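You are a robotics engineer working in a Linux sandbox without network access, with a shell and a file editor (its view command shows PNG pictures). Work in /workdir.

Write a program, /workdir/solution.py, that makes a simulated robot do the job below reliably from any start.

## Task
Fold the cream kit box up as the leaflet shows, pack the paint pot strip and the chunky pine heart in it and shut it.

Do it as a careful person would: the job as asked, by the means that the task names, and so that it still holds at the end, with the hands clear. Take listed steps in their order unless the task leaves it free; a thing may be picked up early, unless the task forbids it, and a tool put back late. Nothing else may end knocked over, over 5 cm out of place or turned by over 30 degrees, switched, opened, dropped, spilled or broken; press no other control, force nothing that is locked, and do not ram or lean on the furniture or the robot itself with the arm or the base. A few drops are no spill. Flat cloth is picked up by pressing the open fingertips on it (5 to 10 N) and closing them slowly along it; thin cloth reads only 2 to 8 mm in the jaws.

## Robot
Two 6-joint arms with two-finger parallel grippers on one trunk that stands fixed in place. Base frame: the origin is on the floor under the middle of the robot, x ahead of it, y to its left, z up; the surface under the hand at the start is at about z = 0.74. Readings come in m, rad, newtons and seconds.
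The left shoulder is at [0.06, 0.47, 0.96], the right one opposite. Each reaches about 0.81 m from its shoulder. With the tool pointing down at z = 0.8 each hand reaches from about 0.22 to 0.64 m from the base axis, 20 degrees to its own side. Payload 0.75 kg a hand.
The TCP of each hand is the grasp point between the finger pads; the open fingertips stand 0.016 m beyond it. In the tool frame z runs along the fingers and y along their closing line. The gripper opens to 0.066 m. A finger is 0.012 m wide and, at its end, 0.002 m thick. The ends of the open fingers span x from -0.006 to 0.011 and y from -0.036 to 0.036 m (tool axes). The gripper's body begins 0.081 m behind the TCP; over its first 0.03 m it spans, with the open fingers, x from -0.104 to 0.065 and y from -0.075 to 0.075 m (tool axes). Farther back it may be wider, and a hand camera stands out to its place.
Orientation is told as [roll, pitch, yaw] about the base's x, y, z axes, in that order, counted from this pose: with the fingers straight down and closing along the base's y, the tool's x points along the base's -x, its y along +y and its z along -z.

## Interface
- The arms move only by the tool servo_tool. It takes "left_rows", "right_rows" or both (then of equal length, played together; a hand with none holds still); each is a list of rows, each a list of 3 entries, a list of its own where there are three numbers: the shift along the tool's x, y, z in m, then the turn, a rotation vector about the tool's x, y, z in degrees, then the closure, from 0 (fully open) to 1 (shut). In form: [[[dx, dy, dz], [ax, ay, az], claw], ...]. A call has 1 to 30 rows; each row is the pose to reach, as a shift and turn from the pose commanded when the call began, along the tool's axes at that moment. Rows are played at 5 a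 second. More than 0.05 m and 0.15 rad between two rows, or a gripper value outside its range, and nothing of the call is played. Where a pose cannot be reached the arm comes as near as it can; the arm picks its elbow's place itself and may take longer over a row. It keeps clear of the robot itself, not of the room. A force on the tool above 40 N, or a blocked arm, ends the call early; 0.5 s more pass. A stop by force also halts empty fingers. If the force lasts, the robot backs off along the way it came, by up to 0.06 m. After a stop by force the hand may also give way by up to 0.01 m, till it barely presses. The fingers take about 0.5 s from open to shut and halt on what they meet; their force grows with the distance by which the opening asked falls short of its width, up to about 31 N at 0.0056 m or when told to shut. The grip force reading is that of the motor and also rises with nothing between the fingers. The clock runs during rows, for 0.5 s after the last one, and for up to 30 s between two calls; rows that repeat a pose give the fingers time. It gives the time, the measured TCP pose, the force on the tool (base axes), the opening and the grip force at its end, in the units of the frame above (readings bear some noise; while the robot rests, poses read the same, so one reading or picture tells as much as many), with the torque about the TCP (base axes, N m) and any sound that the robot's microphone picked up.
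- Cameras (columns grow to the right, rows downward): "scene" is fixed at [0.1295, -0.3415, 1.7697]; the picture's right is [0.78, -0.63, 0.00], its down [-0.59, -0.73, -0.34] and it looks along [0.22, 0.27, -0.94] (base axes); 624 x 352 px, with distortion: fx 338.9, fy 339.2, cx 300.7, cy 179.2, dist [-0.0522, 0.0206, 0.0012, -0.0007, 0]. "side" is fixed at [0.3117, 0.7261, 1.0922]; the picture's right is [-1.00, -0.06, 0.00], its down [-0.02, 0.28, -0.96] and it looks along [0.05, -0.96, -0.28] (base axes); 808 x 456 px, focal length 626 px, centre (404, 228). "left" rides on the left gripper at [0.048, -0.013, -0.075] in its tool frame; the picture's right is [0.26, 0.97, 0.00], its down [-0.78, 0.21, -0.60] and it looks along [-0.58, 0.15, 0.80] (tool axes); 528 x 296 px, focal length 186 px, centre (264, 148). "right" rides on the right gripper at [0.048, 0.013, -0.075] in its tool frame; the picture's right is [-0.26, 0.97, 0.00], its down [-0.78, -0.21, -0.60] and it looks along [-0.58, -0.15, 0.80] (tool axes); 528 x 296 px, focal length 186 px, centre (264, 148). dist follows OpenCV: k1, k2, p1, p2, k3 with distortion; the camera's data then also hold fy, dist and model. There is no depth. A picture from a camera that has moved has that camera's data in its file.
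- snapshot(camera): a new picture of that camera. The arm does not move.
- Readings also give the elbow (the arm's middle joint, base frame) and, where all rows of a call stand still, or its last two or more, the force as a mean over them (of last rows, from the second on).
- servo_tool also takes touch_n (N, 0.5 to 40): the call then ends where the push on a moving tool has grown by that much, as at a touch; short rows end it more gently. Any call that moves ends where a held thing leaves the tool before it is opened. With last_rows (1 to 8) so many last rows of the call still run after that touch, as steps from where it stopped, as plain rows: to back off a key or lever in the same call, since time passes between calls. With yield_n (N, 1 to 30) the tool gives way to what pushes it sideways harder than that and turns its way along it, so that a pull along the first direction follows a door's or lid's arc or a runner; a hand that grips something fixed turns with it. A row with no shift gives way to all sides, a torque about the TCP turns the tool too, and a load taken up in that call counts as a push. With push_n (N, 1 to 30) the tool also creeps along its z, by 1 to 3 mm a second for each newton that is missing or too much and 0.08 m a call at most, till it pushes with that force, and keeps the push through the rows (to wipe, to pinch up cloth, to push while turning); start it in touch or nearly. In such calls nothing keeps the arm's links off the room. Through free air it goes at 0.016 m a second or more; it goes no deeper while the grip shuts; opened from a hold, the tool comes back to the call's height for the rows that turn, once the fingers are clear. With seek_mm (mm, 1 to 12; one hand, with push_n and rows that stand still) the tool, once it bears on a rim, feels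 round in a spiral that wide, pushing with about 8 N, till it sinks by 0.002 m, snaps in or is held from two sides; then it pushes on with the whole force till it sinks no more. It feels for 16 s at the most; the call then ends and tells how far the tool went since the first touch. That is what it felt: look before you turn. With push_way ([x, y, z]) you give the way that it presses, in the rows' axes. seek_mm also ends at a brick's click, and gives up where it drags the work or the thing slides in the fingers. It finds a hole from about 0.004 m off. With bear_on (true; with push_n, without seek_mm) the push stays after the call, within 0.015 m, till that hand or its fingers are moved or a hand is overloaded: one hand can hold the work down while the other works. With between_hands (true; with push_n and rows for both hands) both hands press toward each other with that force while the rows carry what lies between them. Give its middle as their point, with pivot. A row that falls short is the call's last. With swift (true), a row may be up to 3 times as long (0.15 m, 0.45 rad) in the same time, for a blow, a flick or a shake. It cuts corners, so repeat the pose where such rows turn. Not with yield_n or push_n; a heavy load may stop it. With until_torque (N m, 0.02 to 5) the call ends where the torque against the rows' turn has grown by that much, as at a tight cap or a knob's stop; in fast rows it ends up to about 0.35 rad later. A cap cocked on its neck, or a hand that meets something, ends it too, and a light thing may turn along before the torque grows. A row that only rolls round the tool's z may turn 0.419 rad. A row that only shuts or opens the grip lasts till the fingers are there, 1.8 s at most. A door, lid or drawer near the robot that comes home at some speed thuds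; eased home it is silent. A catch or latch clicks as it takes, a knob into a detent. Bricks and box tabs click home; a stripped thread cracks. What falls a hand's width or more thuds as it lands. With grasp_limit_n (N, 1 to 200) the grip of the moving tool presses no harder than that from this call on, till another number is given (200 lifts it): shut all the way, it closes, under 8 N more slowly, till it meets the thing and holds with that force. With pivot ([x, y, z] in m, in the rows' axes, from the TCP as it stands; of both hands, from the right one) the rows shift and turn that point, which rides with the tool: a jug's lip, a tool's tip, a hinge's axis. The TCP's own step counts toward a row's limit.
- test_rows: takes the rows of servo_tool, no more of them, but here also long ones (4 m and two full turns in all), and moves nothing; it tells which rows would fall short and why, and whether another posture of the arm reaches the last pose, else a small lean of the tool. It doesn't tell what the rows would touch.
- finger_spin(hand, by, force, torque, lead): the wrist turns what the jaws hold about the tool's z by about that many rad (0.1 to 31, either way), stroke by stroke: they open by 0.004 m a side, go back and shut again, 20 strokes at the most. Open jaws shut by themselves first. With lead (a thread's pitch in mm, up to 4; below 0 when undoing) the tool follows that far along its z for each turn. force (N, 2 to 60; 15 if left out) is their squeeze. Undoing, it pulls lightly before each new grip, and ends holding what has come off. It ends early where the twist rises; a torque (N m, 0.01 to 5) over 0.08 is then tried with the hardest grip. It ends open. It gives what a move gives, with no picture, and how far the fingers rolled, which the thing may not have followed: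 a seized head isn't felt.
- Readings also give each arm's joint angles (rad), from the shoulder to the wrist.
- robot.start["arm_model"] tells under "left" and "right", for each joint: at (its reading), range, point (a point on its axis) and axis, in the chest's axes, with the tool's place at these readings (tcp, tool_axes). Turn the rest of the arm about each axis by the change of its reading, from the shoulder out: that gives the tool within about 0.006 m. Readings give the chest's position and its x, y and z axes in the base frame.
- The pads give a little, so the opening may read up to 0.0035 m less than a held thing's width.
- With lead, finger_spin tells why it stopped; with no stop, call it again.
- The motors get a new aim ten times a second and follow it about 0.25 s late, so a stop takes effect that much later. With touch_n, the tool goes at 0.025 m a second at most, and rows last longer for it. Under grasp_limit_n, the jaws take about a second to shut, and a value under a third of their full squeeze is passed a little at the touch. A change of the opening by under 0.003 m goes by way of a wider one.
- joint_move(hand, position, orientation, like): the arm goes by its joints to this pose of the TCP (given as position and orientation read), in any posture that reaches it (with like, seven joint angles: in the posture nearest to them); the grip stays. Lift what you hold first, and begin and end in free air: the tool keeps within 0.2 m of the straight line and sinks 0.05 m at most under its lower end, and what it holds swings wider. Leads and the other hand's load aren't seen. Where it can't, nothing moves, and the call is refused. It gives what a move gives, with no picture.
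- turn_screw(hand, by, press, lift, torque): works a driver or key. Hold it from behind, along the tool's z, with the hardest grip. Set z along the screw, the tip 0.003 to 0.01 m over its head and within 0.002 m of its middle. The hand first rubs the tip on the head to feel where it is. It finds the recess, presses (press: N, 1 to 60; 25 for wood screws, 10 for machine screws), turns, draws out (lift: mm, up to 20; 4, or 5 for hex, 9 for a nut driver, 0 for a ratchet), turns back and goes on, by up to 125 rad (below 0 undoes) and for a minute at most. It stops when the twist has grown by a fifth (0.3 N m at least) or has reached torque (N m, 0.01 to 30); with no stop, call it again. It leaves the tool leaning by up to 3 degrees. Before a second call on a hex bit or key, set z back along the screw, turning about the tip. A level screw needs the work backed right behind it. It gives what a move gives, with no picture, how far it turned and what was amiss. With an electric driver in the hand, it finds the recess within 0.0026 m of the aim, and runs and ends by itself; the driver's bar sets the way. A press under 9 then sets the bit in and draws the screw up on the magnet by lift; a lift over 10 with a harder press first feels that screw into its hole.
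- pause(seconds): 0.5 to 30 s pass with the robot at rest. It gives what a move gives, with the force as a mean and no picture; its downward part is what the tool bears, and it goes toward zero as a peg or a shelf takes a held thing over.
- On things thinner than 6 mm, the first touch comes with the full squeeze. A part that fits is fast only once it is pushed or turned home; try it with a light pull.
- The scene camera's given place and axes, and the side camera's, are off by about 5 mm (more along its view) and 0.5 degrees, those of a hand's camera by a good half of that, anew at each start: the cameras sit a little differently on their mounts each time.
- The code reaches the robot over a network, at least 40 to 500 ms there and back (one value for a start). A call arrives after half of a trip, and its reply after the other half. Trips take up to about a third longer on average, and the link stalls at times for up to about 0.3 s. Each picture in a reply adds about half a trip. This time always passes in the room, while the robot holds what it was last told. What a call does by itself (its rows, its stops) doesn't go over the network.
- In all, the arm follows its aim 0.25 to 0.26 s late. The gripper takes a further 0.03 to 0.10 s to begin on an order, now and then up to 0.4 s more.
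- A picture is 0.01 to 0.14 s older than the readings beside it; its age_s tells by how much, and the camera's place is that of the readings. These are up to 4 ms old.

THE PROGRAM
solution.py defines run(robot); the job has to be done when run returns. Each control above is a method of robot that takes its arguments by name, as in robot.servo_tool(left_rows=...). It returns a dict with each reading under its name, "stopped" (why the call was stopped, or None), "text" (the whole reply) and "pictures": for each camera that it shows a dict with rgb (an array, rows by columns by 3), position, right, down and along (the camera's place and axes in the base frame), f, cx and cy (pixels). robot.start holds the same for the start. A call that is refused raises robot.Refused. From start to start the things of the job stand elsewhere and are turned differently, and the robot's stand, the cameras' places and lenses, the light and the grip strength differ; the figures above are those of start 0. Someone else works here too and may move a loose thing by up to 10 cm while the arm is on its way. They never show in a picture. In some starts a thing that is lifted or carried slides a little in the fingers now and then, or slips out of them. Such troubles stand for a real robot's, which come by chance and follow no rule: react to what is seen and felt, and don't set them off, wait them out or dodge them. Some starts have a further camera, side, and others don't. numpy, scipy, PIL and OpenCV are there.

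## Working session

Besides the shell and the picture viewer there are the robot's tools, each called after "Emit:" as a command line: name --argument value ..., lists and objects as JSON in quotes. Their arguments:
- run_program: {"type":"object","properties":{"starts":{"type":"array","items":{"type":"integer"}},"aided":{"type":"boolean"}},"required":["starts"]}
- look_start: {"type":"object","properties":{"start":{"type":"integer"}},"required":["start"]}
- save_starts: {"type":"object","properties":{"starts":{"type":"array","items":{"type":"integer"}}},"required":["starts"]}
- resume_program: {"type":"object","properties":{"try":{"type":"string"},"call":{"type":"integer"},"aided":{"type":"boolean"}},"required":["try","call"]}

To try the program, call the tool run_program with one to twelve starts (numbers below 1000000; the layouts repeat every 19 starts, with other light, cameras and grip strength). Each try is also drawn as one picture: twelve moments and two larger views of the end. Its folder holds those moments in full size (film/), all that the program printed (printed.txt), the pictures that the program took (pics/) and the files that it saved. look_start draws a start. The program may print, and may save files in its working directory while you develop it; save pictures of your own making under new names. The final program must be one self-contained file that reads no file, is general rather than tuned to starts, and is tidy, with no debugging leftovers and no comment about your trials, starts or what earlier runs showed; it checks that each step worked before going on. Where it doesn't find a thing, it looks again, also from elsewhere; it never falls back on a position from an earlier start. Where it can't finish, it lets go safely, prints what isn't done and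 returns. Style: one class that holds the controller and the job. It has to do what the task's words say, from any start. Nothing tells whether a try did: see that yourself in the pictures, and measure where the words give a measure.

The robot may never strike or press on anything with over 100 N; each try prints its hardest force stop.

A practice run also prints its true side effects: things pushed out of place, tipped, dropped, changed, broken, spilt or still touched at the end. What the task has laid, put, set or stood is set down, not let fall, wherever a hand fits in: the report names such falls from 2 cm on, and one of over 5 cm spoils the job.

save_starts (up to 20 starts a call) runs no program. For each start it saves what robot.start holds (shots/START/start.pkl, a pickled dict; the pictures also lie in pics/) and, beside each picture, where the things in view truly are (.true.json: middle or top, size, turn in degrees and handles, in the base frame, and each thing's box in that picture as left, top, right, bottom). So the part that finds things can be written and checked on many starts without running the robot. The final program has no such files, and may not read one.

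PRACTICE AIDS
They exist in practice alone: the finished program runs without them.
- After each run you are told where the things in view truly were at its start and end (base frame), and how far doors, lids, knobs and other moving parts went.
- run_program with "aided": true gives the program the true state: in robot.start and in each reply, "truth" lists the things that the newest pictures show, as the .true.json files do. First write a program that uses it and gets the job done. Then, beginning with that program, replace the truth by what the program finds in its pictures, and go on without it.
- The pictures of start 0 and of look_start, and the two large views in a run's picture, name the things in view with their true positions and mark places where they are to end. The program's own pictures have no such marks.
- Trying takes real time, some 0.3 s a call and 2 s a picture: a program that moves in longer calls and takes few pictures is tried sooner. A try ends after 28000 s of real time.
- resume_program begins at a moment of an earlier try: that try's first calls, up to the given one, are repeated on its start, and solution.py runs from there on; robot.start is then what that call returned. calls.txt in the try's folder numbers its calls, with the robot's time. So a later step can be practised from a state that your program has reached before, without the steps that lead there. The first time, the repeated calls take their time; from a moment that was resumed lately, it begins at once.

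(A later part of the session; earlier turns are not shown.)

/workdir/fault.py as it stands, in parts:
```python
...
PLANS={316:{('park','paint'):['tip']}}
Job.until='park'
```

Emit:
run_program --starts '[319,321,324]' --aided true

```text
start 319: the program ran to its end; ended at 180 s after 88 calls; force stops 0; side effects: none; picture: runs/117_start319/film.png
truly, at the start (base frame, m): cream kit box middle [0.281, -0.241, 0.741], turned -171.0 degrees; paint pot strip middle [0.313, 0.148, 0.752], turned 0.0 degrees; cream kit box inside top [0.282, -0.242, 0.742], turned -171.0 degrees; chunky pine heart middle [0.329, 0.07, 0.75], turned -41.0 degrees; cream kit box inner wall middle [0.256, -0.078, 0.741], turned to -0.0 degrees (shut 90.0, open 0.0); cream kit box left front ear middle [0.366, -0.119, 0.741], turned to -0.0 degrees (shut 90.0, open 0.0); cream kit box wall top middle [0.26, -0.107, 0.741], turned to -0.0 degrees (shut 90.0, open 0.0); cream kit box left back ear middle [0.399, -0.33, 0.741], turned to 0.0 degrees (shut 90.0, open 0.0); cream kit box left side middle [0.383, -0.225, 0.741], turned to -0.0 degrees (shut 90.0, open 0.0); cream kit box front wall middle [0.265, -0.135, 0.741], turned to -0.0 degrees (shut 90.0, open 0.0); cream kit box back wall middle [0.298, -0.347, 0.741], turned to -0.0 degrees (shut 90.0, open 0.0); kit box leaflet middle [0.62, -0.227, 0.873], turned -89.0 degrees; cream kit box left lid wing middle [0.406, -0.437, 0.741], turned to 0.0 degrees (shut 90.0, open 0.0); cream kit box lid middle [0.314, -0.448, 0.741], turned to 0.0 degrees (shut 90.0, open 0.0); blue sock middle [0.549, 0.245, 0.744], its own corners (two of the hem, then the upper outer ends) [[0.408, 0.282, 0.745], [0.541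, 0.179, 0.745], [0.701, 0.252, 0.746], [0.674, 0.302, 0.747]], the middle of its top edge [0.521, 0.25, 0.741], 100% lying open; cream kit box right back ear middle [0.197, -0.362, 0.741], turned to 0.0 degrees (shut 90.0, open 0.0)
truly, at the end (base frame, m): cream kit box middle [0.281, -0.241, 0.741], turned -171.0 degrees; paint pot strip middle [0.284, 0.319, 0.752], turned 93.0 degrees; cream kit box inside top [0.282, -0.242, 0.742], turned -171.0 degrees; chunky pine heart middle [0.367, 0.326, 0.75], turned 90.0 degrees; blue sock middle [0.549, 0.34, 0.744], its own corners (two of the hem, then the upper outer ends) [[0.408, 0.377, 0.745], [0.541, 0.274, 0.745], [0.701, 0.347, 0.746], [0.674, 0.397, 0.747]], the middle of its top edge [0.521, 0.345, 0.741], 100% lying open; blue sock middle [0.549, 0.245, 0.744], its own corners (two of the hem, then the upper outer ends) [[0.408, 0.282, 0.745], [0.541, 0.179, 0.745], [0.701, 0.252, 0.746], [0.674, 0.302, 0.747]], the middle of its top edge [0.521, 0.25, 0.741], 100% lying open; cream kit box lid middle [0.314, -0.448, 0.741], turned to 0.0 degrees (shut 90.0, open 0.0); cream kit box back wall middle [0.298, -0.347, 0.741], turned to -0.0 degrees (shut 90.0, open 0.0); cream kit box right lid wing middle [0.223, -0.466, 0.741], turned to 0.0 degrees (shut 90.0, open 0.0); cream kit box right back ear middle [0.197, -0.362, 0.741], turned to 0.0 degrees (shut 90.0, open 0.0); cream kit box left lid wing middle [0.406, -0.437, 0.741], turned to 0.0 degrees (shut 90.0, open 0.0); cream kit box left back ear middle [0.399, -0.33, 0.741], turned to 0.0 degrees (shut 90.0, open 0.0); cream kit box lid flap middle [0.33, -0.545, 0.741], turned to 0.0 degrees (shut 90.0, open 0.0); cream kit box right side middle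 [0.18, -0.257, 0.741], turned to -0.0 degrees (shut 90.0, open 0.0); cream kit box left side middle [0.383, -0.225, 0.741], turned to -0.0 degrees (shut 90.0, open 0.0); cream kit box front wall middle [0.265, -0.135, 0.741], turned to -0.0 degrees (shut 90.0, open 0.0)
truly, parts that move: cream kit box inner wall turns from 90 (shut) to 0 (open) degrees: -0 at the start, -0 to -0 on the way, -0 at the end; cream kit box left front ear turns from 90 (shut) to 0 (open) degrees: -0 at the start, -0 to -0 on the way, -0 at the end; cream kit box wall top turns from 90 (shut) to 0 (open) degrees: -0 at the start, -0 to -0 on the way, -0 at the end; cream kit box left back ear turns from 90 (shut) to 0 (open) degrees: 0 at the start, 0 to 0 on the way, 0 at the end; cream kit box left side turns from 90 (shut) to 0 (open) degrees: -0 at the start, -0 to -0 on the way, -0 at the end; cream kit box front wall turns from 90 (shut) to 0 (open) degrees: -0 at the start, -0 to -0 on the way, -0 at the end; cream kit box back wall turns from 90 (shut) to 0 (open) degrees: -0 at the start, -0 to -0 on the way, -0 at the end; cream kit box left lid wing turns from 90 (shut) to 0 (open) degrees: 0 at the start, 0 to 0 on the way, 0 at the end

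start 321: the program ran to its end; ended at 200 s after 109 calls; force stops 0; side effects: none; picture: runs/117_start321/film.png
truly, at the start (base frame, m): cream kit box middle [0.37, -0.332, 0.741], turned -166.0 degrees; paint pot strip middle [0.339, 0.101, 0.752], turned -161.0 degrees; cream kit box inside top [0.37, -0.334, 0.742], turned -166.0 degrees; chunky pine heart middle [0.369, 0.026, 0.75], turned 178.0 degrees; cream kit box inner wall middle [0.331, -0.172, 0.741], turned to -0.0 degrees (shut 90.0, open 0.0); cream kit box wall top middle [0.337, -0.2, 0.741], turned to -0.0 degrees (shut 90.0, open 0.0); cream kit box front wall middle [0.344, -0.228, 0.741], turned to -0.0 degrees (shut 90.0, open 0.0); cream kit box right front ear middle [0.245, -0.253, 0.741], turned to -0.0 degrees (shut 90.0, open 0.0); cream kit box left front ear middle [0.444, -0.204, 0.741], turned to -0.0 degrees (shut 90.0, open 0.0); cream kit box back wall middle [0.395, -0.436, 0.741], turned to -0.0 degrees (shut 90.0, open 0.0); cream kit box left back ear middle [0.494, -0.411, 0.741], turned to 0.0 degrees (shut 90.0, open 0.0); cream kit box left side middle [0.469, -0.308, 0.741], turned to -0.0 degrees (shut 90.0, open 0.0); cream kit box lid middle [0.419, -0.536, 0.741], turned to 0.0 degrees (shut 90.0, open 0.0); cream kit box left lid wing middle [0.51, -0.517, 0.741], turned to 0.0 degrees (shut 90.0, open 0.0); cream kit box right back ear middle [0.295, -0.46, 0.741], turned to 0.0 degrees (shut 90.0, open 0.0); cream kit box right side middle [0.27, -0.357, 0.741], turned to -0.0 degrees (shut 90.0, open 0.0)
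truly, at the end (base frame, m): cream kit box middle [0.37, -0.332, 0.741], turned -166.0 degrees; paint pot strip middle [0.288, 0.321, 0.752], turned -90.0 degrees; cream kit box inside top [0.37, -0.334, 0.742], turned -166.0 degrees; chunky pine heart middle [0.37, 0.326, 0.75], turned 93.0 degrees; cream kit box right back ear middle [0.295, -0.46, 0.741], turned to 0.0 degrees (shut 90.0, open 0.0); cream kit box right side middle [0.27, -0.357, 0.741], turned to -0.0 degrees (shut 90.0, open 0.0); cream kit box back wall middle [0.395, -0.436, 0.741], turned to -0.0 degrees (shut 90.0, open 0.0); blue sock middle [0.599, 0.29, 0.744], its own corners (two of the hem, then the upper outer ends) [[0.458, 0.327, 0.745], [0.591, 0.224, 0.745], [0.751, 0.297, 0.746], [0.724, 0.347, 0.747]], the middle of its top edge [0.571, 0.295, 0.741], 100% lying open; cream kit box right lid wing middle [0.33, -0.561, 0.741], turned to 0.0 degrees (shut 90.0, open 0.0); cream kit box right front ear middle [0.245, -0.253, 0.741], turned to -0.0 degrees (shut 90.0, open 0.0); cream kit box lid middle [0.419, -0.536, 0.741], turned to 0.0 degrees (shut 90.0, open 0.0); cream kit box front wall middle [0.344, -0.228, 0.741], turned to -0.0 degrees (shut 90.0, open 0.0); blue sock middle [0.599, 0.195, 0.744], its own corners (two of the hem, then the upper outer ends) [[0.458, 0.232, 0.745], [0.591, 0.129, 0.745], [0.751, 0.202, 0.746], [0.724, 0.252, 0.747]], the middle of its top edge [0.571, 0.2, 0.741], 100% lying open; cream kit box left back ear middle [0.494, -0.411, 0.741], turned to 0.0 degrees (shut 90.0, open 0.0); cream kit box left side middle [0.469, -0.308, 0.741], turned to -0.0 degrees (shut 90.0, open 0.0); cream kit box wall top middle [0.337, -0.2, 0.741], turned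 to -0.0 degrees (shut 90.0, open 0.0)
truly, parts that move: cream kit box inner wall turns from 90 (shut) to 0 (open) degrees: -0 at the start, -0 to -0 on the way, -0 at the end; cream kit box wall top turns from 90 (shut) to 0 (open) degrees: -0 at the start, -0 to -0 on the way, -0 at the end; cream kit box front wall turns from 90 (shut) to 0 (open) degrees: -0 at the start, -0 to -0 on the way, -0 at the end; cream kit box right front ear turns from 90 (shut) to 0 (open) degrees: -0 at the start, -0 to -0 on the way, -0 at the end; cream kit box left front ear turns from 90 (shut) to 0 (open) degrees: -0 at the start, -0 to -0 on the way, -0 at the end; cream kit box back wall turns from 90 (shut) to 0 (open) degrees: -0 at the start, -0 to -0 on the way, -0 at the end; cream kit box left back ear turns from 90 (shut) to 0 (open) degrees: 0 at the start, 0 to 0 on the way, 0 at the end; cream kit box left side turns from 90 (shut) to 0 (open) degrees: -0 at the start, -0 to -0 on the way, -0 at the end

start 324: the program ran to its end; ended at 158 s after 87 calls; force stops 0; side effects: none; picture: runs/117_start324/film.png
truly, at the start (base frame, m): cream kit box middle [0.461, -0.173, 0.741], turned 147.0 degrees; paint pot strip middle [0.435, 0.224, 0.752], turned -66.0 degrees; cream kit box inside top [0.46, -0.175, 0.742], turned 147.0 degrees; chunky pine heart middle [0.452, 0.081, 0.75], turned -28.0 degrees; cream kit box back wall middle [0.403, -0.263, 0.741], turned to -0.0 degrees (shut 90.0, open 0.0); cream kit box right back ear middle [0.318, -0.207, 0.741], turned to 0.0 degrees (shut 90.0, open 0.0); cream kit box right side middle [0.375, -0.118, 0.741], turned to -0.0 degrees (shut 90.0, open 0.0); cream kit box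 left back ear middle [0.49, -0.318, 0.741], turned to 0.0 degrees (shut 90.0, open 0.0); cream kit box left side middle [0.547, -0.229, 0.741], turned to -0.0 degrees (shut 90.0, open 0.0); cream kit box lid middle [0.348, -0.35, 0.741], turned to 0.0 degrees (shut 90.0, open 0.0); cream kit box front wall middle [0.519, -0.083, 0.741], turned to -0.0 degrees (shut 90.0, open 0.0); cream kit box right lid wing middle [0.268, -0.302, 0.741], turned to 0.0 degrees (shut 90.0, open 0.0); cream kit box left lid wing middle [0.424, -0.403, 0.741], turned to 0.0 degrees (shut 90.0, open 0.0); cream kit box right front ear middle [0.433, -0.028, 0.741], turned to -0.0 degrees (shut 90.0, open 0.0); cream kit box wall top middle [0.535, -0.059, 0.741], turned to -0.0 degrees (shut 90.0, open 0.0); cream kit box left front ear middle [0.605, -0.139, 0.741], turned to -0.0 degrees (shut 90.0, open 0.0)
truly, at the end (base frame, m): cream kit box middle [0.461, -0.173, 0.741], turned 147.0 degrees; paint pot strip middle [0.302, 0.317, 0.753], turned -89.0 degrees; cream kit box inside top [0.46, -0.175, 0.742], turned 147.0 degrees; chunky pine heart middle [0.383, 0.328, 0.75], turned 90.0 degrees; cream kit box lid flap middle [0.295, -0.432, 0.741], turned to 0.0 degrees (shut 90.0, open 0.0); cream kit box lid middle [0.348, -0.35, 0.741], turned to 0.0 degrees (shut 90.0, open 0.0); cream kit box right lid wing middle [0.268, -0.302, 0.741], turned to 0.0 degrees (shut 90.0, open 0.0); cream kit box left lid wing middle [0.424, -0.403, 0.741], turned to 0.0 degrees (shut 90.0, open 0.0); cream kit box back wall middle [0.403, -0.263, 0.741], turned to -0.0 degrees (shut 90.0, open 0.0); blue sock middle [0.649, 0.39, 0.744], its own corners (two of the hem, then the upper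 outer ends) [[0.508, 0.427, 0.745], [0.641, 0.324, 0.745], [0.801, 0.397, 0.746], [0.774, 0.447, 0.747]], the middle of its top edge [0.621, 0.395, 0.741], 100% lying open; blue sock middle [0.649, 0.295, 0.744], its own corners (two of the hem, then the upper outer ends) [[0.508, 0.332, 0.745], [0.641, 0.229, 0.745], [0.801, 0.302, 0.746], [0.774, 0.352, 0.747]], the middle of its top edge [0.621, 0.3, 0.741], 100% lying open; cream kit box right back ear middle [0.318, -0.207, 0.741], turned to 0.0 degrees (shut 90.0, open 0.0); cream kit box left back ear middle [0.49, -0.318, 0.741], turned to 0.0 degrees (shut 90.0, open 0.0); cream kit box right side middle [0.375, -0.118, 0.741], turned to -0.0 degrees (shut 90.0, open 0.0); cream kit box left side middle [0.547, -0.229, 0.741], turned to -0.0 degrees (shut 90.0, open 0.0); cream kit box right front ear middle [0.433, -0.028, 0.741], turned to -0.0 degrees (shut 90.0, open 0.0)
truly, parts that move: cream kit box back wall turns from 90 (shut) to 0 (open) degrees: -0 at the start, -0 to -0 on the way, -0 at the end; cream kit box right back ear turns from 90 (shut) to 0 (open) degrees: 0 at the start, 0 to 0 on the way, 0 at the end; cream kit box right side turns from 90 (shut) to 0 (open) degrees: -0 at the start, -0 to -0 on the way, -0 at the end; cream kit box left back ear turns from 90 (shut) to 0 (open) degrees: 0 at the start, 0 to 0 on the way, 0 at the end; cream kit box left side turns from 90 (shut) to 0 (open) degrees: -0 at the start, -0 to -0 on the way, -0 at the end; cream kit box lid turns from 90 (shut) to 0 (open) degrees: 0 at the start, 0 to 0 on the way, 0 at the end; cream kit box front wall turns from 90 (shut) to 0 (open) degrees: -0 at the start, -0 to -0 on the way, -0 at the end; cream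 kit box right lid wing turns from 90 (shut) to 0 (open) degrees: 0 at the start, 0 to 0 on the way, 0 at the end
```

```bash
cd /workdir && for d in runs/117_*; do echo "#### $d"; grep "PLAN\|bring\|carried\|FAILED\|TROUBLE\|CRASH\|REFUSED\|spy paint" $d/log.txt | sed 's/array(//g; s/np.float64//g' | cut -c1-150; done 2>&1 | head -60
```

```text
#### runs/117_start319
[0 0] PLAN {('park', 'paint'): ['tip']}
[33 63] spy paint 0.99 [316. 152.   0.] [313. 148. 752.] 0.0 0
[39 76] spy paint 0.96 [316. 152.   0.] [313. 148. 752.] 0.0 0
[46 95] spy paint 1.00 [315. 153.   0.] [313. 148. 752.] 0.0 0
[50 103] bring tip op 22.0
[60 125] carried [([284., 319., 752.]), 93.0, 0)] shape h 24
[62 129] spy paint 0.85 [285. 324. 274.] [284. 319. 752.] 93.0 0
[75 159] bring None op 48.6
[85 176] carried [([367., 326., 750.]), 90.0, 0)] shape h 20
#### runs/117_start321
[0 0] PLAN {('park', 'paint'): ['tip']}
[33 63] spy paint 0.97 [338. 104. 198.] [339. 101. 752.] 199.0 0
[39 75] spy paint 0.97 [338. 103. 198.] [339. 101. 752.] 199.0 0
[46 93] spy paint 0.95 [337. 103. 198.] [339. 101. 752.] 199.0 0
[50 101] bring tip op 21.8
[51 104] REPLY stopped in row 11 (left hand) the held thing left the tool; the commanded pose is now the measured o park>carry>bring:999
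[51 104] TROUBLE the arm was stopped: stopped in row 11 (left hand): the held thing left the tool; the comm park>carry>bring:999
[55 109] carried [([332., 131., 752.]), -144.0, 0)] shape h 24
[57 113] spy paint 0.66 [354. 150. 216.] [332. 131. 752.] 216.0 0
[59 115] spy paint 0.98 [331. 134. 216.] [332. 131. 752.] 216.0 0
[61 118] spy paint 0.98 [331. 134. 216.] [332. 131. 752.] 216.0 0
[68 135] spy paint 0.95 [331. 133. 216.] [332. 131. 752.] 216.0 0
[72 143] bring None op 20.6
[82 157] carried [([288., 321., 752.]), -90.0, 0)] shape h 24
[84 160] spy paint 0.90 [288. 323. 270.] [288. 321. 752.] 270.0 0
[96 182] bring None op 48.3
[106 197] carried [([370., 326., 750.]), 93.0, 0)] shape h 20
#### runs/117_start324
[0 0] PLAN {('park', 'paint'): ['tip']}
[33 57] spy paint 0.98 [443. 226. 112.] [435. 224. 752.] 294.0 0
[39 69] spy paint 0.97 [443. 226. 112.] [435. 224. 752.] 294.0 0
[45 80] spy paint 0.92 [440. 227. 294.] [435. 224. 752.] 294.0 0
[49 88] bring tip op 21.9
[59 108] carried [([302., 317., 753.]), -89.0, 85)] shape h 24
[61 112] spy paint 0.26 None [302. 317. 753.] 271.0 85
[61 112] spy paint 0.74 [311. 318. 272.] [302. 317. 753.] 271.0 85
[74 140] bring None op 48.6
[84 155] carried [([383., 328., 750.]), 90.0, 0)] shape h 20
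```

```bash
cd /workdir && grep "see\|FAILED\|STEP" runs/116_start329/log.txt | sed -n '/STEP fold_sides/,/STEP fold_ears/p' | cut -c1-130 | head -70; sed -i "s/^Job.until='park'//" fault.py; cp fault.py solution.py
```

```text
[177 284] == STEP fold_sides
[180 293] see straddle 325,-29,176 off [1 4 1] Ls=0/0 
[188 309] see let_go:1201 328,-29,176 off [1 4 1] Ls=2/0 
[190 311] see straddle 328,-28,176 off [1 5 1] Ls=2/0 
[198 326] see let_go:1201 331,-28,176 off [1 5 1] Ls=2/0 
[200 329] see straddle 331,-29,176 off [1 4 1] Ls=2/0 
[208 345] see let_go:1201 333,-28,176 off [1 5 1] Ls=4/0 
[210 347] see straddle 332,-28,176 off [0 5 1] Ls=3/0 
[218 362] see let_go:1201 336,-28,176 off [1 5 1] Ls=3/0 
[220 364] see straddle 336,-27,176 off [1 6 1] Ls=3/0 
[228 380] see let_go:1201 339,-28,176 off [1 5 1] Ls=2/0 
[237 394] see relocate:1141 321,-34,176 off [0 2 1]  
[239 400] see straddle 322,-33,176 off [1 3 1] Ls=1/0 
[247 414] see let_go:1201 324,-31,176 off [1 5 1] Ls=4/0 
[249 417] see straddle 324,-31,176 off [1 5 1] Ls=4/0 
[257 432] see let_go:1201 327,-31,176 off [1 5 1] Ls=2/0 
[259 435] see straddle 327,-31,176 off [1 5 1] Ls=2/0 
[267 450] see let_go:1201 330,-31,176 off [1 6 1] Ls=4/0 
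[269 452] see straddle 330,-31,176 off [1 6 1] Ls=4/0 
[277 468] see let_go:1201 333,-32,176 off [1 5 1] Ls=4/1 
[279 471] see straddle 333,-31,176 off [1 6 1] Ls=4/1 
[287 485] see let_go:1201 333,-31,176 off [2 5 1] Ls=19/17 
[287 485] FAILED the left side doesn't come up @ ['fold_sides:1275', 'bend:1256', 'lift:1251'] Ls=17 box=331,-36,175
[294 494] see survey 331,-33,176 off [0 3 1] Rs=0/nan Ls=19/nan 
[297 497] see survey 331,-33,176 off [0 3 1] Rs=2/nan Ls=19/nan 
[297 497] == STEP fold_sides
[307 512] see relocate:1141 317,-31,177 off [1 3 1]  
[309 517] see straddle 318,-31,176 off [2 3 0] Ls=20/17 
[317 532] see let_go:1201 308,-29,177 off [2 4 2] Ls=29/26 
[319 534] see straddle 308,-30,176 off [2 3 1] Ls=30/26 
[327 549] see let_go:1201 295,-29,177 off [2 3 1] Ls=49/48 
[336 563] see relocate:1141 315,-31,176 off [0 3 1]  
[338 568] see straddle 316,-32,176 off [1 2 1] Ls=50/47 
[347 586] see let_go:1201 308,-30,176 off [1 3 1] Ls=67/67 Lf=4/0 Lb=1/0 
[349 589] see straddle 308,-30,176 off [1 3 1] Ls=68/67 
[358 608] see let_go:1201 303,-31,176 off [5 1 1] Ls=89/84 Lf=2/-1 Lb=1/-1 
[368 624] see relocate:1141 365,-28,174 off [2 3 1] Ls=89/83 
[384 646] see relocate:1141 373,-30,176 off [2 3 1] Ls=89/83 
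[386 651] see straddle 372,-29,176 off [1 4 1] Rs=2/1 Ls=89/83 
[394 666] see let_go:1201 373,-27,177 off [2 5 2] Rs=6/5 Ls=89/83 
[396 669] see straddle 372,-25,177 off [1 7 2] Rs=7/5 Ls=89/83 
[404 683] see let_go:1201 376,-27,176 off [1 5 1] Rs=18/20 Ls=89/83 
[406 686] see straddle 376,-27,176 off [1 5 1] Rs=18/20 Ls=89/83 
[414 700] see let_go:1201 393,-27,176 off [2 5 1] Rs=26/29 Ls=89/83 
[423 714] see relocate:1141 370,-33,177 off [2 3 1] Ls=89/83 
[425 718] see straddle 370,-33,177 off [2 3 1] Rs=25/28 Ls=89/83 
[433 732] see let_go:1201 380,-32,177 off [5 2 1] Rs=55/61 Ls=89/83 
[435 734] see straddle 380,-31,177 off [5 3 1] Rs=55/61 Ls=89/83 
[444 753] see let_go:1201 385,-30,177 off [4 3 1] Rs=79/83 Ls=89/83 Rf=2/0 Rb=-7/-0 
[446 756] see straddle 385,-31,177 off [4 2 1] Rs=78/83 Ls=89/83 Rb=-7/-0 
[455 775] see let_go:1201 395,-30,176 off [1 4 1] Rs=90/91 Ls=89/82 Rf=-23/-23 Rb=-26/-23 
[457 778] == STEP fold_ears
```

Emit:
run_program --starts '[324,343,348]' --aided true

```text
start 324: the program ran to its end; ended at 1206 s after 649 calls; force stops 0; side effects: none; picture: runs/118_start324/film.png
truly, at the start (base frame, m): cream kit box middle [0.461, -0.173, 0.741], turned 147.0 degrees; paint pot strip middle [0.435, 0.224, 0.752], turned -66.0 degrees; cream kit box inside top [0.46, -0.175, 0.742], turned 147.0 degrees; chunky pine heart middle [0.452, 0.081, 0.75], turned -28.0 degrees; cream kit box back wall middle [0.403, -0.263, 0.741], turned to -0.0 degrees (shut 90.0, open 0.0); cream kit box right back ear middle [0.318, -0.207, 0.741], turned to 0.0 degrees (shut 90.0, open 0.0); cream kit box right side middle [0.375, -0.118, 0.741], turned to -0.0 degrees (shut 90.0, open 0.0); cream kit box left back ear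 middle [0.49, -0.318, 0.741], turned to 0.0 degrees (shut 90.0, open 0.0); cream kit box left side middle [0.547, -0.229, 0.741], turned to -0.0 degrees (shut 90.0, open 0.0); cream kit box lid middle [0.348, -0.35, 0.741], turned to 0.0 degrees (shut 90.0, open 0.0); cream kit box front wall middle [0.519, -0.083, 0.741], turned to -0.0 degrees (shut 90.0, open 0.0); cream kit box right lid wing middle [0.268, -0.302, 0.741], turned to 0.0 degrees (shut 90.0, open 0.0); cream kit box left lid wing middle [0.424, -0.403, 0.741], turned to 0.0 degrees (shut 90.0, open 0.0); cream kit box right front ear middle [0.433, -0.028, 0.741], turned to -0.0 degrees (shut 90.0, open 0.0); cream kit box wall top middle [0.535, -0.059, 0.741], turned to -0.0 degrees (shut 90.0, open 0.0); cream kit box left front ear middle [0.605, -0.139, 0.741], turned to -0.0 degrees (shut 90.0, open 0.0)
truly, at the end (base frame, m): cream kit box middle [0.342, -0.026, 0.741], turned 178.0 degrees; paint pot strip middle [0.337, -0.055, 0.754], turned -180.0 degrees; cream kit box inside top [0.342, -0.028, 0.742], turned 178.0 degrees; chunky pine heart middle [0.335, -0.003, 0.752], turned -134.0 degrees; cream kit box back wall middle [0.34, -0.108, 0.768], turned to 87.7 degrees (shut 90.0, open 0.0); cream kit box right back ear middle [0.293, -0.103, 0.767], turned to 89.5 degrees (shut 90.0, open 0.0); cream kit box left back ear middle [0.388, -0.105, 0.768], turned to 89.5 degrees (shut 90.0, open 0.0); cream kit box wall top middle [0.344, 0.052, 0.794], turned to 92.9 degrees (shut 90.0, open 0.0); cream kit box right front ear middle [0.298, 0.053, 0.767], turned to 89.6 degrees (shut 90.0, open 0.0); cream kit box front wall middle [0.344, 0.055, 0.768], turned to 89.5 degrees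 (shut 90.0, open 0.0); cream kit box inner wall middle [0.344, 0.049, 0.768], turned to 86.3 degrees (shut 90.0, open 0.0); cream kit box lid flap middle [0.344, 0.045, 0.767], turned to 85.9 degrees (shut 90.0, open 0.0); cream kit box lid middle [0.342, -0.032, 0.791], turned to 93.9 degrees (shut 90.0, open 0.0); cream kit box left front ear middle [0.391, 0.05, 0.768], turned to 89.6 degrees (shut 90.0, open 0.0); blue sock middle [0.649, 0.39, 0.744], its own corners (two of the hem, then the upper outer ends) [[0.508, 0.427, 0.745], [0.641, 0.324, 0.745], [0.801, 0.397, 0.746], [0.774, 0.447, 0.747]], the middle of its top edge [0.621, 0.395, 0.741], 100% lying open; cream kit box right lid wing middle [0.27, -0.027, 0.771], turned to 90.5 degrees (shut 90.0, open 0.0)
truly, parts that move: cream kit box back wall turns from 90 (shut) to 0 (open) degrees: -0 at the start, -5.6 to 88.2 on the way, 87.7 at the end; cream kit box right back ear turns from 90 (shut) to 0 (open) degrees: 0 at the start, -49.1 to 162.5 on the way, 89.5 at the end; cream kit box right side turns from 90 (shut) to 0 (open) degrees: -0 at the start, -0 to 153.4 on the way, 90.8 at the end; cream kit box left back ear turns from 90 (shut) to 0 (open) degrees: 0 at the start, -22.1 to 163.2 on the way, 89.5 at the end; cream kit box left side turns from 90 (shut) to 0 (open) degrees: -0 at the start, -0 to 145.7 on the way, 89.5 at the end; cream kit box lid turns from 90 (shut) to 0 (open) degrees: 0 at the start, -0.7 to 104.9 on the way, 93.9 at the end; cream kit box front wall turns from 90 (shut) to 0 (open) degrees: -0 at the start, -1.9 to 90.6 on the way, 89.5 at the end; cream kit box right lid wing turns from 90 (shut) to 0 (open) degrees: 0 at the start, 0 to 156.1 on the way,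 90.5 at the end

start 343: the program ran to its end; ended at 1354 s after 697 calls; force stops 0; side effects: none; picture: runs/118_start343/film.png
truly, at the start (base frame, m): cream kit box middle [0.461, -0.173, 0.741], turned 147.0 degrees; paint pot strip middle [0.435, 0.224, 0.752], turned -66.0 degrees; cream kit box inside top [0.46, -0.175, 0.742], turned 147.0 degrees; chunky pine heart middle [0.452, 0.081, 0.75], turned -28.0 degrees; cream kit box right back ear middle [0.318, -0.207, 0.741], turned to 0.0 degrees (shut 90.0, open 0.0); cream kit box back wall middle [0.403, -0.263, 0.741], turned to -0.0 degrees (shut 90.0, open 0.0); cream kit box right side middle [0.375, -0.118, 0.741], turned to -0.0 degrees (shut 90.0, open 0.0); cream kit box right lid wing middle [0.268, -0.302, 0.741], turned to 0.0 degrees (shut 90.0, open 0.0); cream kit box lid middle [0.348, -0.35, 0.741], turned to 0.0 degrees (shut 90.0, open 0.0); cream kit box right front ear middle [0.433, -0.028, 0.741], turned to -0.0 degrees (shut 90.0, open 0.0); cream kit box left back ear middle [0.49, -0.318, 0.741], turned to 0.0 degrees (shut 90.0, open 0.0); cream kit box left side middle [0.547, -0.229, 0.741], turned to -0.0 degrees (shut 90.0, open 0.0); cream kit box front wall middle [0.519, -0.083, 0.741], turned to -0.0 degrees (shut 90.0, open 0.0); cream kit box left lid wing middle [0.424, -0.403, 0.741], turned to 0.0 degrees (shut 90.0, open 0.0); cream kit box wall top middle [0.535, -0.059, 0.741], turned to -0.0 degrees (shut 90.0, open 0.0); cream kit box lid flap middle [0.295, -0.432, 0.741], turned to 0.0 degrees (shut 90.0, open 0.0)
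truly, at the end (base frame, m): cream kit box middle [0.339, -0.023, 0.741], turned 180.0 degrees; paint pot strip middle [0.337, -0.051, 0.754], turned 180.0 degrees; cream kit box inside top [0.339, -0.024, 0.742], turned 180.0 degrees; chunky pine heart middle [0.332, 0.001, 0.752], turned -134.0 degrees; cream kit box back wall middle [0.339, -0.104, 0.768], turned to 87.7 degrees (shut 90.0, open 0.0); cream kit box right back ear middle [0.291, -0.1, 0.767], turned to 89.5 degrees (shut 90.0, open 0.0); cream kit box left back ear middle [0.387, -0.101, 0.768], turned to 89.5 degrees (shut 90.0, open 0.0); cream kit box wall top middle [0.34, 0.055, 0.794], turned to 92.9 degrees (shut 90.0, open 0.0); cream kit box front wall middle [0.34, 0.058, 0.768], turned to 89.5 degrees (shut 90.0, open 0.0); cream kit box right front ear middle [0.293, 0.056, 0.767], turned to 89.6 degrees (shut 90.0, open 0.0); cream kit box inner wall middle [0.34, 0.052, 0.768], turned to 86.3 degrees (shut 90.0, open 0.0); cream kit box lid flap middle [0.34, 0.048, 0.767], turned to 85.9 degrees (shut 90.0, open 0.0); cream kit box left front ear middle [0.387, 0.055, 0.768], turned to 89.6 degrees (shut 90.0, open 0.0); cream kit box lid middle [0.339, -0.029, 0.792], turned to 93.9 degrees (shut 90.0, open 0.0); blue sock middle [0.649, 0.39, 0.744], its own corners (two of the hem, then the upper outer ends) [[0.508, 0.427, 0.745], [0.641, 0.324, 0.745], [0.801, 0.397, 0.746], [0.774, 0.447, 0.747]], the middle of its top edge [0.621, 0.395, 0.741], 100% lying open; cream kit box right lid wing middle [0.267, -0.026, 0.771], turned to 90.2 degrees (shut 90.0, open 0.0)
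truly, parts that move: cream kit box right back ear turns from 90 (shut) to 0 (open) degrees: 0 at the start, -46.6 to 161.5 on the way, 89.5 at the end; cream kit box back wall turns from 90 (shut) to 0 (open) degrees: -0 at the start, -2.8 to 89.1 on the way, 87.7 at the end; cream kit box right side turns from 90 (shut) to 0 (open) degrees: -0 at the start, -0 to 152.7 on the way, 90.4 at the end; cream kit box right lid wing turns from 90 (shut) to 0 (open) degrees: 0 at the start, -0.2 to 155.4 on the way, 90.2 at the end; cream kit box lid turns from 90 (shut) to 0 (open) degrees: 0 at the start, -1.1 to 104.8 on the way, 93.9 at the end; cream kit box right front ear turns from 90 (shut) to 0 (open) degrees: -0 at the start, -46.7 to 161.8 on the way, 89.6 at the end; cream kit box left back ear turns from 90 (shut) to 0 (open) degrees: 0 at the start, -30.3 to 163.3 on the way, 89.5 at the end; cream kit box left side turns from 90 (shut) to 0 (open) degrees: -0 at the start, -0 to 151.1 on the way, 89.6 at the end

start 348: the program ran to its end; ended at 1237 s after 684 calls; force stops 1, the hardest at 40 N; side effects: none; picture: runs/118_start348/film.png
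truly, at the start (base frame, m): cream kit box middle [0.414, -0.296, 0.741], turned 161.0 degrees; paint pot strip middle [0.465, 0.059, 0.752], turned -176.0 degrees; cream kit box inside top [0.414, -0.298, 0.742], turned 161.0 degrees; chunky pine heart middle [0.332, 0.068, 0.75], turned 47.0 degrees; cream kit box right side middle [0.317, -0.264, 0.741], turned to -0.0 degrees (shut 90.0, open 0.0); cream kit box right front ear middle [0.351, -0.162, 0.741], turned to -0.0 degrees (shut 90.0, open 0.0); cream kit box inner wall middle [0.466, -0.14, 0.741], turned to -0.0 degrees (shut 90.0, open 0.0); cream kit box right back ear middle [0.283, -0.365, 0.741], turned to 0.0 degrees (shut 90.0, open 0.0); cream kit box wall top middle [0.457, -0.167, 0.741], turned to -0.0 degrees (shut 90.0, open 0.0); cream kit box front wall middle [0.448, -0.195, 0.741], turned to -0.0 degrees (shut 90.0, open 0.0); cream kit box back wall middle [0.38, -0.398, 0.741], turned to -0.0 degrees (shut 90.0, open 0.0); cream kit box left side middle [0.511, -0.329, 0.741], turned to -0.0 degrees (shut 90.0, open 0.0); blue sock middle [0.599, 0.195, 0.744], its own corners (two of the hem, then the upper outer ends) [[0.458, 0.233, 0.745], [0.591, 0.13, 0.745], [0.751, 0.202, 0.746], [0.724, 0.253, 0.747]], the middle of its top edge [0.571, 0.2, 0.741], 100% lying open; cream kit box right lid wing middle [0.259, -0.469, 0.741], turned to 0.0 degrees (shut 90.0, open 0.0); cream kit box left front ear middle [0.545, -0.227, 0.741], turned to -0.0 degrees (shut 90.0, open 0.0); cream kit box left back ear middle [0.477, -0.43, 0.741], turned to 0.0 degrees (shut 90.0, open 0.0)
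truly, at the end (base frame, m): cream kit box middle [0.349, -0.019, 0.741], turned 177.0 degrees; paint pot strip middle [0.346, -0.047, 0.755], turned -3.0 degrees; cream kit box inside top [0.349, -0.021, 0.742], turned 177.0 degrees; chunky pine heart middle [0.34, 0.006, 0.752], turned -137.0 degrees; cream kit box back wall middle [0.345, -0.101, 0.768], turned to 87.8 degrees (shut 90.0, open 0.0); cream kit box right back ear middle [0.298, -0.095, 0.767], turned to 89.5 degrees (shut 90.0, open 0.0); cream kit box left back ear middle [0.393, -0.099, 0.768], turned to 89.5 degrees (shut 90.0, open 0.0); cream kit box wall top middle [0.353, 0.059, 0.794], turned to 92.7 degrees (shut 90.0, open 0.0); blue sock middle [0.599, 0.29, 0.743], its own corners (two of the hem, then the upper outer ends) [[0.458, 0.328, 0.744], [0.591, 0.225, 0.745], [0.751, 0.297, 0.745], [0.724, 0.348, 0.747]], the middle of its top edge [0.571, 0.295, 0.741], 100% lying open; cream kit box right front ear middle [0.306, 0.061, 0.768], turned to 89.6 degrees (shut 90.0, open 0.0); cream kit box front wall middle [0.353, 0.062, 0.768], turned to 89.5 degrees (shut 90.0, open 0.0); cream kit box inner wall middle [0.353, 0.055, 0.768], turned to 86.5 degrees (shut 90.0, open 0.0); cream kit box lid flap middle [0.353, 0.051, 0.766], turned to 85.3 degrees (shut 90.0, open 0.0); cream kit box left front ear middle [0.4, 0.056, 0.768], turned to 89.6 degrees (shut 90.0, open 0.0); cream kit box lid middle [0.349, -0.025, 0.791], turned to 94.5 degrees (shut 90.0, open 0.0); blue sock middle [0.599, 0.195, 0.744], its own corners (two of the hem, then the upper outer ends) [[0.458, 0.233, 0.745], [0.591, 0.13, 0.745], [0.751, 0.202, 0.746], [0.724, 0.253, 0.747]], the middle of its top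 edge [0.571, 0.2, 0.741], 100% lying open
truly, parts that move: cream kit box right side turns from 90 (shut) to 0 (open) degrees: -0 at the start, -0 to 153.1 on the way, 89.7 at the end; cream kit box right front ear turns from 90 (shut) to 0 (open) degrees: -0 at the start, -48.4 to 162.3 on the way, 89.6 at the end; cream kit box inner wall turns from 90 (shut) to 0 (open) degrees: -0 at the start, -0.1 to 147.9 on the way, 86.5 at the end; cream kit box right back ear turns from 90 (shut) to 0 (open) degrees: 0 at the start, -48.3 to 163.3 on the way, 89.5 at the end; cream kit box wall top turns from 90 (shut) to 0 (open) degrees: -0 at the start, -0.8 to 95.9 on the way, 92.7 at the end; cream kit box front wall turns from 90 (shut) to 0 (open) degrees: -0 at the start, -0.3 to 90.6 on the way, 89.5 at the end; cream kit box back wall turns from 90 (shut) to 0 (open) degrees: -0 at the start, -5.2 to 89 on the way, 87.8 at the end; cream kit box left side turns from 90 (shut) to 0 (open) degrees: -0 at the start, -0 to 150.4 on the way, 89.7 at the end
```

```bash
cd /workdir; for d in runs/118_*; do echo "#### $d"; grep "bring\|carried\|FAILED\|TROUBLE\|CRASH\|REFUSED" $d/log.txt | sed 's/array(//g; s/np.float64//g' | cut -c1-200; done 2>&1 | head -60; grep "spy paint" runs/118_start348/log.txt | tail -5; awk '$1>=180 && $1<=200' runs/116_start329/moves.txt | cut -c1-150;  awk '$1>=270 && $1<=285' runs/116_start329/moves.txt | cut -c1-150
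```

```text
#### runs/118_start324
[49 88] bring tip op 22.0
[59 108] carried [([277., 315., 752.]), -87.0, 0)] shape h 24
[73 135] bring None op 48.5
[83 151] carried [([343., 367., 750.]), 93.0, 0)] shape h 20
[581 1088] bring None op 21.5
[591 1104] carried [([337., -50., 754.]), -180.0, 0)] shape h 24
[601 1123] bring None op 48.1
[611 1139] carried [([334.,   1., 752.]), -134.0, 0)] shape h 20
#### runs/118_start343
[49 94] bring tip op 22.3
[59 115] carried [([277., 316., 752.]), -88.0, 0)] shape h 24
[73 144] bring None op 48.6
[83 161] carried [([361., 330., 750.]), 92.0, 0)] shape h 20
[629 1228] bring None op 21.0
[639 1246] carried [([337., -47., 754.]), -179.0, 0)] shape h 24
[649 1265] bring None op 48.7
[659 1282] carried [([331.,   3., 752.]), -133.0, 0)] shape h 20
#### runs/118_start348
[49 84] bring None op 48.8
[59 98] carried [([294., 325., 750.]), 89.0, 0)] shape h 20
[73 120] bring tip op 20.8
[83 141] carried [([396., 317., 753.]), 91.0, 85)] shape h 24
[545 980] TROUBLE the arm was stopped: stopped in row 6 (right hand): the force on the tool passed its limit fold_lid>raise_lid>take_flap:1439
[545 980] FAILED the arm was stopped: stopped in row 6 (right hand): the force on the tool passed @ ['move:32', 'move:463', 'play:96', 'play:441'] Rs=90 Ls=90 Rf=90 Lf=90 Rb=90 Lb=91 front=90 ridge=94
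[616 1122] bring None op 24.0
[626 1137] carried [([349., -44., 755.]), -2.0, 85)] shape h 16
[636 1155] bring None op 48.6
[646 1171] carried [([342.,   8., 752.]), -136.0, 0)] shape h 20
[610 1110] spy paint 0.31 None [396. 317. 753.] 91.0 85
[610 1110] spy paint 0.69 [394. 318. 272.] [396. 317. 753.] 91.0 85
[612 1115] spy paint 0.76 [391. 318. 272.] [396. 317. 753.] 91.0 85
[628 1143] spy paint 0.29 None [349. -44. 755.] 358.0 85
[628 1143] spy paint 0.79 [351. -40.   0.] [349. -44. 755.] 358.0 85
181 straddle:1188 r [-103.2   55.7    1.5] lag [-0.1  0.6  0.6] F [ 0.  0. 22.] op 65.1 0.2 |  box=324,-33,175
182 pinch:1213 r [-103.4   55.7    1.5] lag [-3.6  0.7  0.1] F [-6. -1. 30.] op 58.0 6.4 |  box=328,-33,175
183 pinch:1224 r [-96.5  54.5  20.4] lag [ 1.3 -0.5 -0.4] F [-1.  1.  4.] op 55.0 0.2 |  box=327,-33,175
184 let_go:1195 r [-101.9   56.2   32.7] lag [-0.3  1.2 -1.1] F [-0.  0. -2.] op 65.5 0.0 |  box=327,-33,175
185 let_go:1196 r [-115.7   55.    98.9] lag [ 0.5  0.  -3.1] F [-0. -1. -4.] op 65.5 0.2 |  box=327,-33,175
187 let_go:1198 r [-15.1  55.2 130.3] lag [ 1.1  0.2 -1.7] F [-3. -5. -0.] op 65.5 0.0 |  box=327,-33,175
189 straddle:1183 r [-103.2   59.5   67. ] lag [ 0.7  4.5 -4.5] F [2. 3. 2.] op 65.5 0.0 |  box=327,-33,175
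191 straddle:1188 r [-100.6   55.7    1.6] lag [0.3 0.7 0.1] F [-0.  1. 23.] op 65.7 1.0 |  box=327,-33,175
192 pinch:1217 r [-98.1  56.    1.2] lag [ 0.2  1.  -0.5] F [-2.  1. 31.] op 60.6 4.8 |  box=327,-33,175
193 pinch:1224 r [-84.5  56.4  13.2] lag [ 6.5  1.4 -7.8] F [ 0.  0. -1.] op 2.7 0.0 |  box=330,-33,175
194 let_go:1195 r [-89.8  56.9  25.3] lag [-1.1  1.9 -2.5] F [-0. -1. -3.] op 13.3 0.1 |  box=330,-33,175
195 let_go:1196 r [-115.5   55.1   99. ] lag [ 0.7  0.1 -3. ] F [-0. -0. -3.] op 66.0 0.1 |  box=330,-33,175
197 let_go:1198 r [-15.   55.3 129.5] lag [ 1.2  0.3 -2.5] F [-5. -5. -0.] op 66.0 0.0 |  box=330,-33,175
199 straddle:1183 r [-105.6   58.1   67.5] lag [ 0.5  3.1 -3.4] F [0. 0. 2.] op 66.0 0.1 |  box=330,-33,175
270 straddle:1188 r [-103.4   56.1    1.7] lag [-0.3  1.1  0.8] F [ 6.  7. 21.] op 65.2 0.2 |  box=329,-37,175
271 pinch:1213 r [-103.7   56.2    1.6] lag [-3.8  1.2 -0.1] F [-6. -2. 28.] op 58.5 6.4 |  box=332,-37,175
272 pinch:1224 r [-96.8  55.1  20.6] lag [ 1.2  0.1 -0.5] F [1. 2. 3.] op 55.7 0.1 | Ls=1 box=332,-37,175
273 let_go:1195 r [-102.8   57.6   31.8] lag [-0.9  2.6 -2.2] F [-0.  0. -3.] op 65.3 0.1 | Ls=1 box=332,-37,175
274 let_go:1196 r [-116.8   55.5   99.1] lag [-0.6  0.5 -2.9] F [-0.  1. -2.] op 65.3 0.0 | Ls=1 box=332,-37,175
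276 let_go:1198 r [-15.1  54.5 130.3] lag [ 1.1 -0.5 -1.7] F [-4. -6. -1.] op 65.3 0.1 | Ls=1 box=332,-37,175
278 straddle:1183 r [-105.5   58.2   70. ] lag [-1.7  3.2 -1.4] F [-1. -1.  2.] op 65.3 0.1 | Ls=1 box=332,-37,175
280 straddle:1188 r [-100.3   56.     1.5] lag [0.6 1.  0. ] F [-1. -0. 23.] op 65.7 1.1 | Ls=1 box=332,-37,175
281 pinch:1217 r [-98.   56.    1.5] lag [ 0.1  1.  -0.1] F [-3.  2. 32.] op 59.9 5.1 | Ls=1 box=332,-37,175
282 pinch:1224 r [-88.3  52.1  21.2] lag [ 2.6 -2.9  0.2] F [0. 0. 1.] op 47.7 0.0 | Ls=17 box=331,-36,175
283 let_go:1195 r [-94.3  57.6  33. ] lag [-0.7  2.6 -1.6] F [ 0.  0. -3.] op 57.7 0.0 | Ls=17 box=331,-36,175
284 let_go:1196 r [-116.5   55.5  100.3] lag [-0.3  0.5 -1.7] F [-1. -0. -2.] op 64.6 0.1 | Ls=17 box=331,-36,175
```

```bash
cd /workdir && cp sol.py solution.py && cp sol.py old/sol_119.py && python3 - <<'E'
import ast,re,collections
src=open('solution.py').read(); t=ast.parse(src)
words=collections.Counter(re.findall(r'[A-Za-z_]\w*',src))
defs=[n.name for n in ast.walk(t) if isinstance(n,ast.FunctionDef)]+[x.id for n in t.body if isinstance(n,ast.Assign) for tg in n.targets for x in ast.walk(tg) if isinstance(x,ast.Name)]
print('unused:',[d for d in defs if words[d]<2])
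for f in ast.walk(t):
    if isinstance(f,ast.FunctionDef):
        st={x.id for x in ast.walk(f) if isinstance(x,ast.Name) and isinstance(x.ctx,ast.Store)}|{a.arg for a in f.args.args}; ld={x.id for x in ast.walk(f) if isinstance(x,ast.Name) and isinstance(x.ctx,ast.Load)}
        u=st-ld-{'_','self'}
        if u: print(f.name,u)
print(max(map(len,src.splitlines())), re.findall(r'open\(|print\(|pickle|truth|import \w+',src))
E
grep -n "#" solution.py | cut -c1-170
```

```text
unused: ['__init__']
145 ['import re', 'import SimpleNamespace', 'import cv2', 'import numpy', 'import Rotation', 'print(']
21:# Of each joint: its play, and how far it gives per N m under a load on the tool and under the arm's own weight.
25:# How far an arm's readings may be off: six joints, its stand, and the shift and turn of the camera on its mount.
27:# In the tool frame: an open finger's outline (up its ridge, across its end, down its pad) and the corners of the gripper's body.
30:# The robot keeps these points of the tool frame 0.04 m off its own stand, whose upper front edge is at this x and z.
33:# Poses that turn every joint while the camera sees the blank: spin, lean, pitch, x, y toward the own side, height.
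39:# The blank in mm (x to the box's right, y toward its lid). Of each panel: its parent, a point of its crease, the way
40:# from the crease into the panel, and its outline (the right half of those in the middle).
54:# From the crease to the free edge, of the panels that are picked up off the table.
56:# Where the box is worked on (x, y, yaw): within reach of both hands, off the robot's stand and the back of the table.
60:# The table is kept clear for that up to this x and y; the things to pack wait beside it, where there is room.
63:# A thing is carried this high over its place, and over the tray: clear even if it has slid down to the fingertips.
168:# Of each way that a thing may lie, in mm: its edges, their height, the mix of colours in which they show best, the grips
169:# on it (x, y, heading of the closing line, how awkward that is), its width in them, and its place in the box.
250:    # ---- The arms ----
348:            # The fingers answer sooner than the arm, so they are told one row later.
430:                # Card that springs out of the fingers stops both arms where they are; they take up their pushes and rows again.
498:    # ---- The cameras, and the errors of the arms ----
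651:    # ---- Following the box ----
745:    # ---- The strip and the heart ----
965:        # The hand's shadow can hide a thing: one that seemed gone and was then found at the same place is taken as it is.
1066:    # ---- Laying the box out ----
1150:    # ---- Bending a panel up off the table ----
1261:    # ---- The tray ----
1407:    # ---- The lid ----
1582:    # ---- The job ----
```

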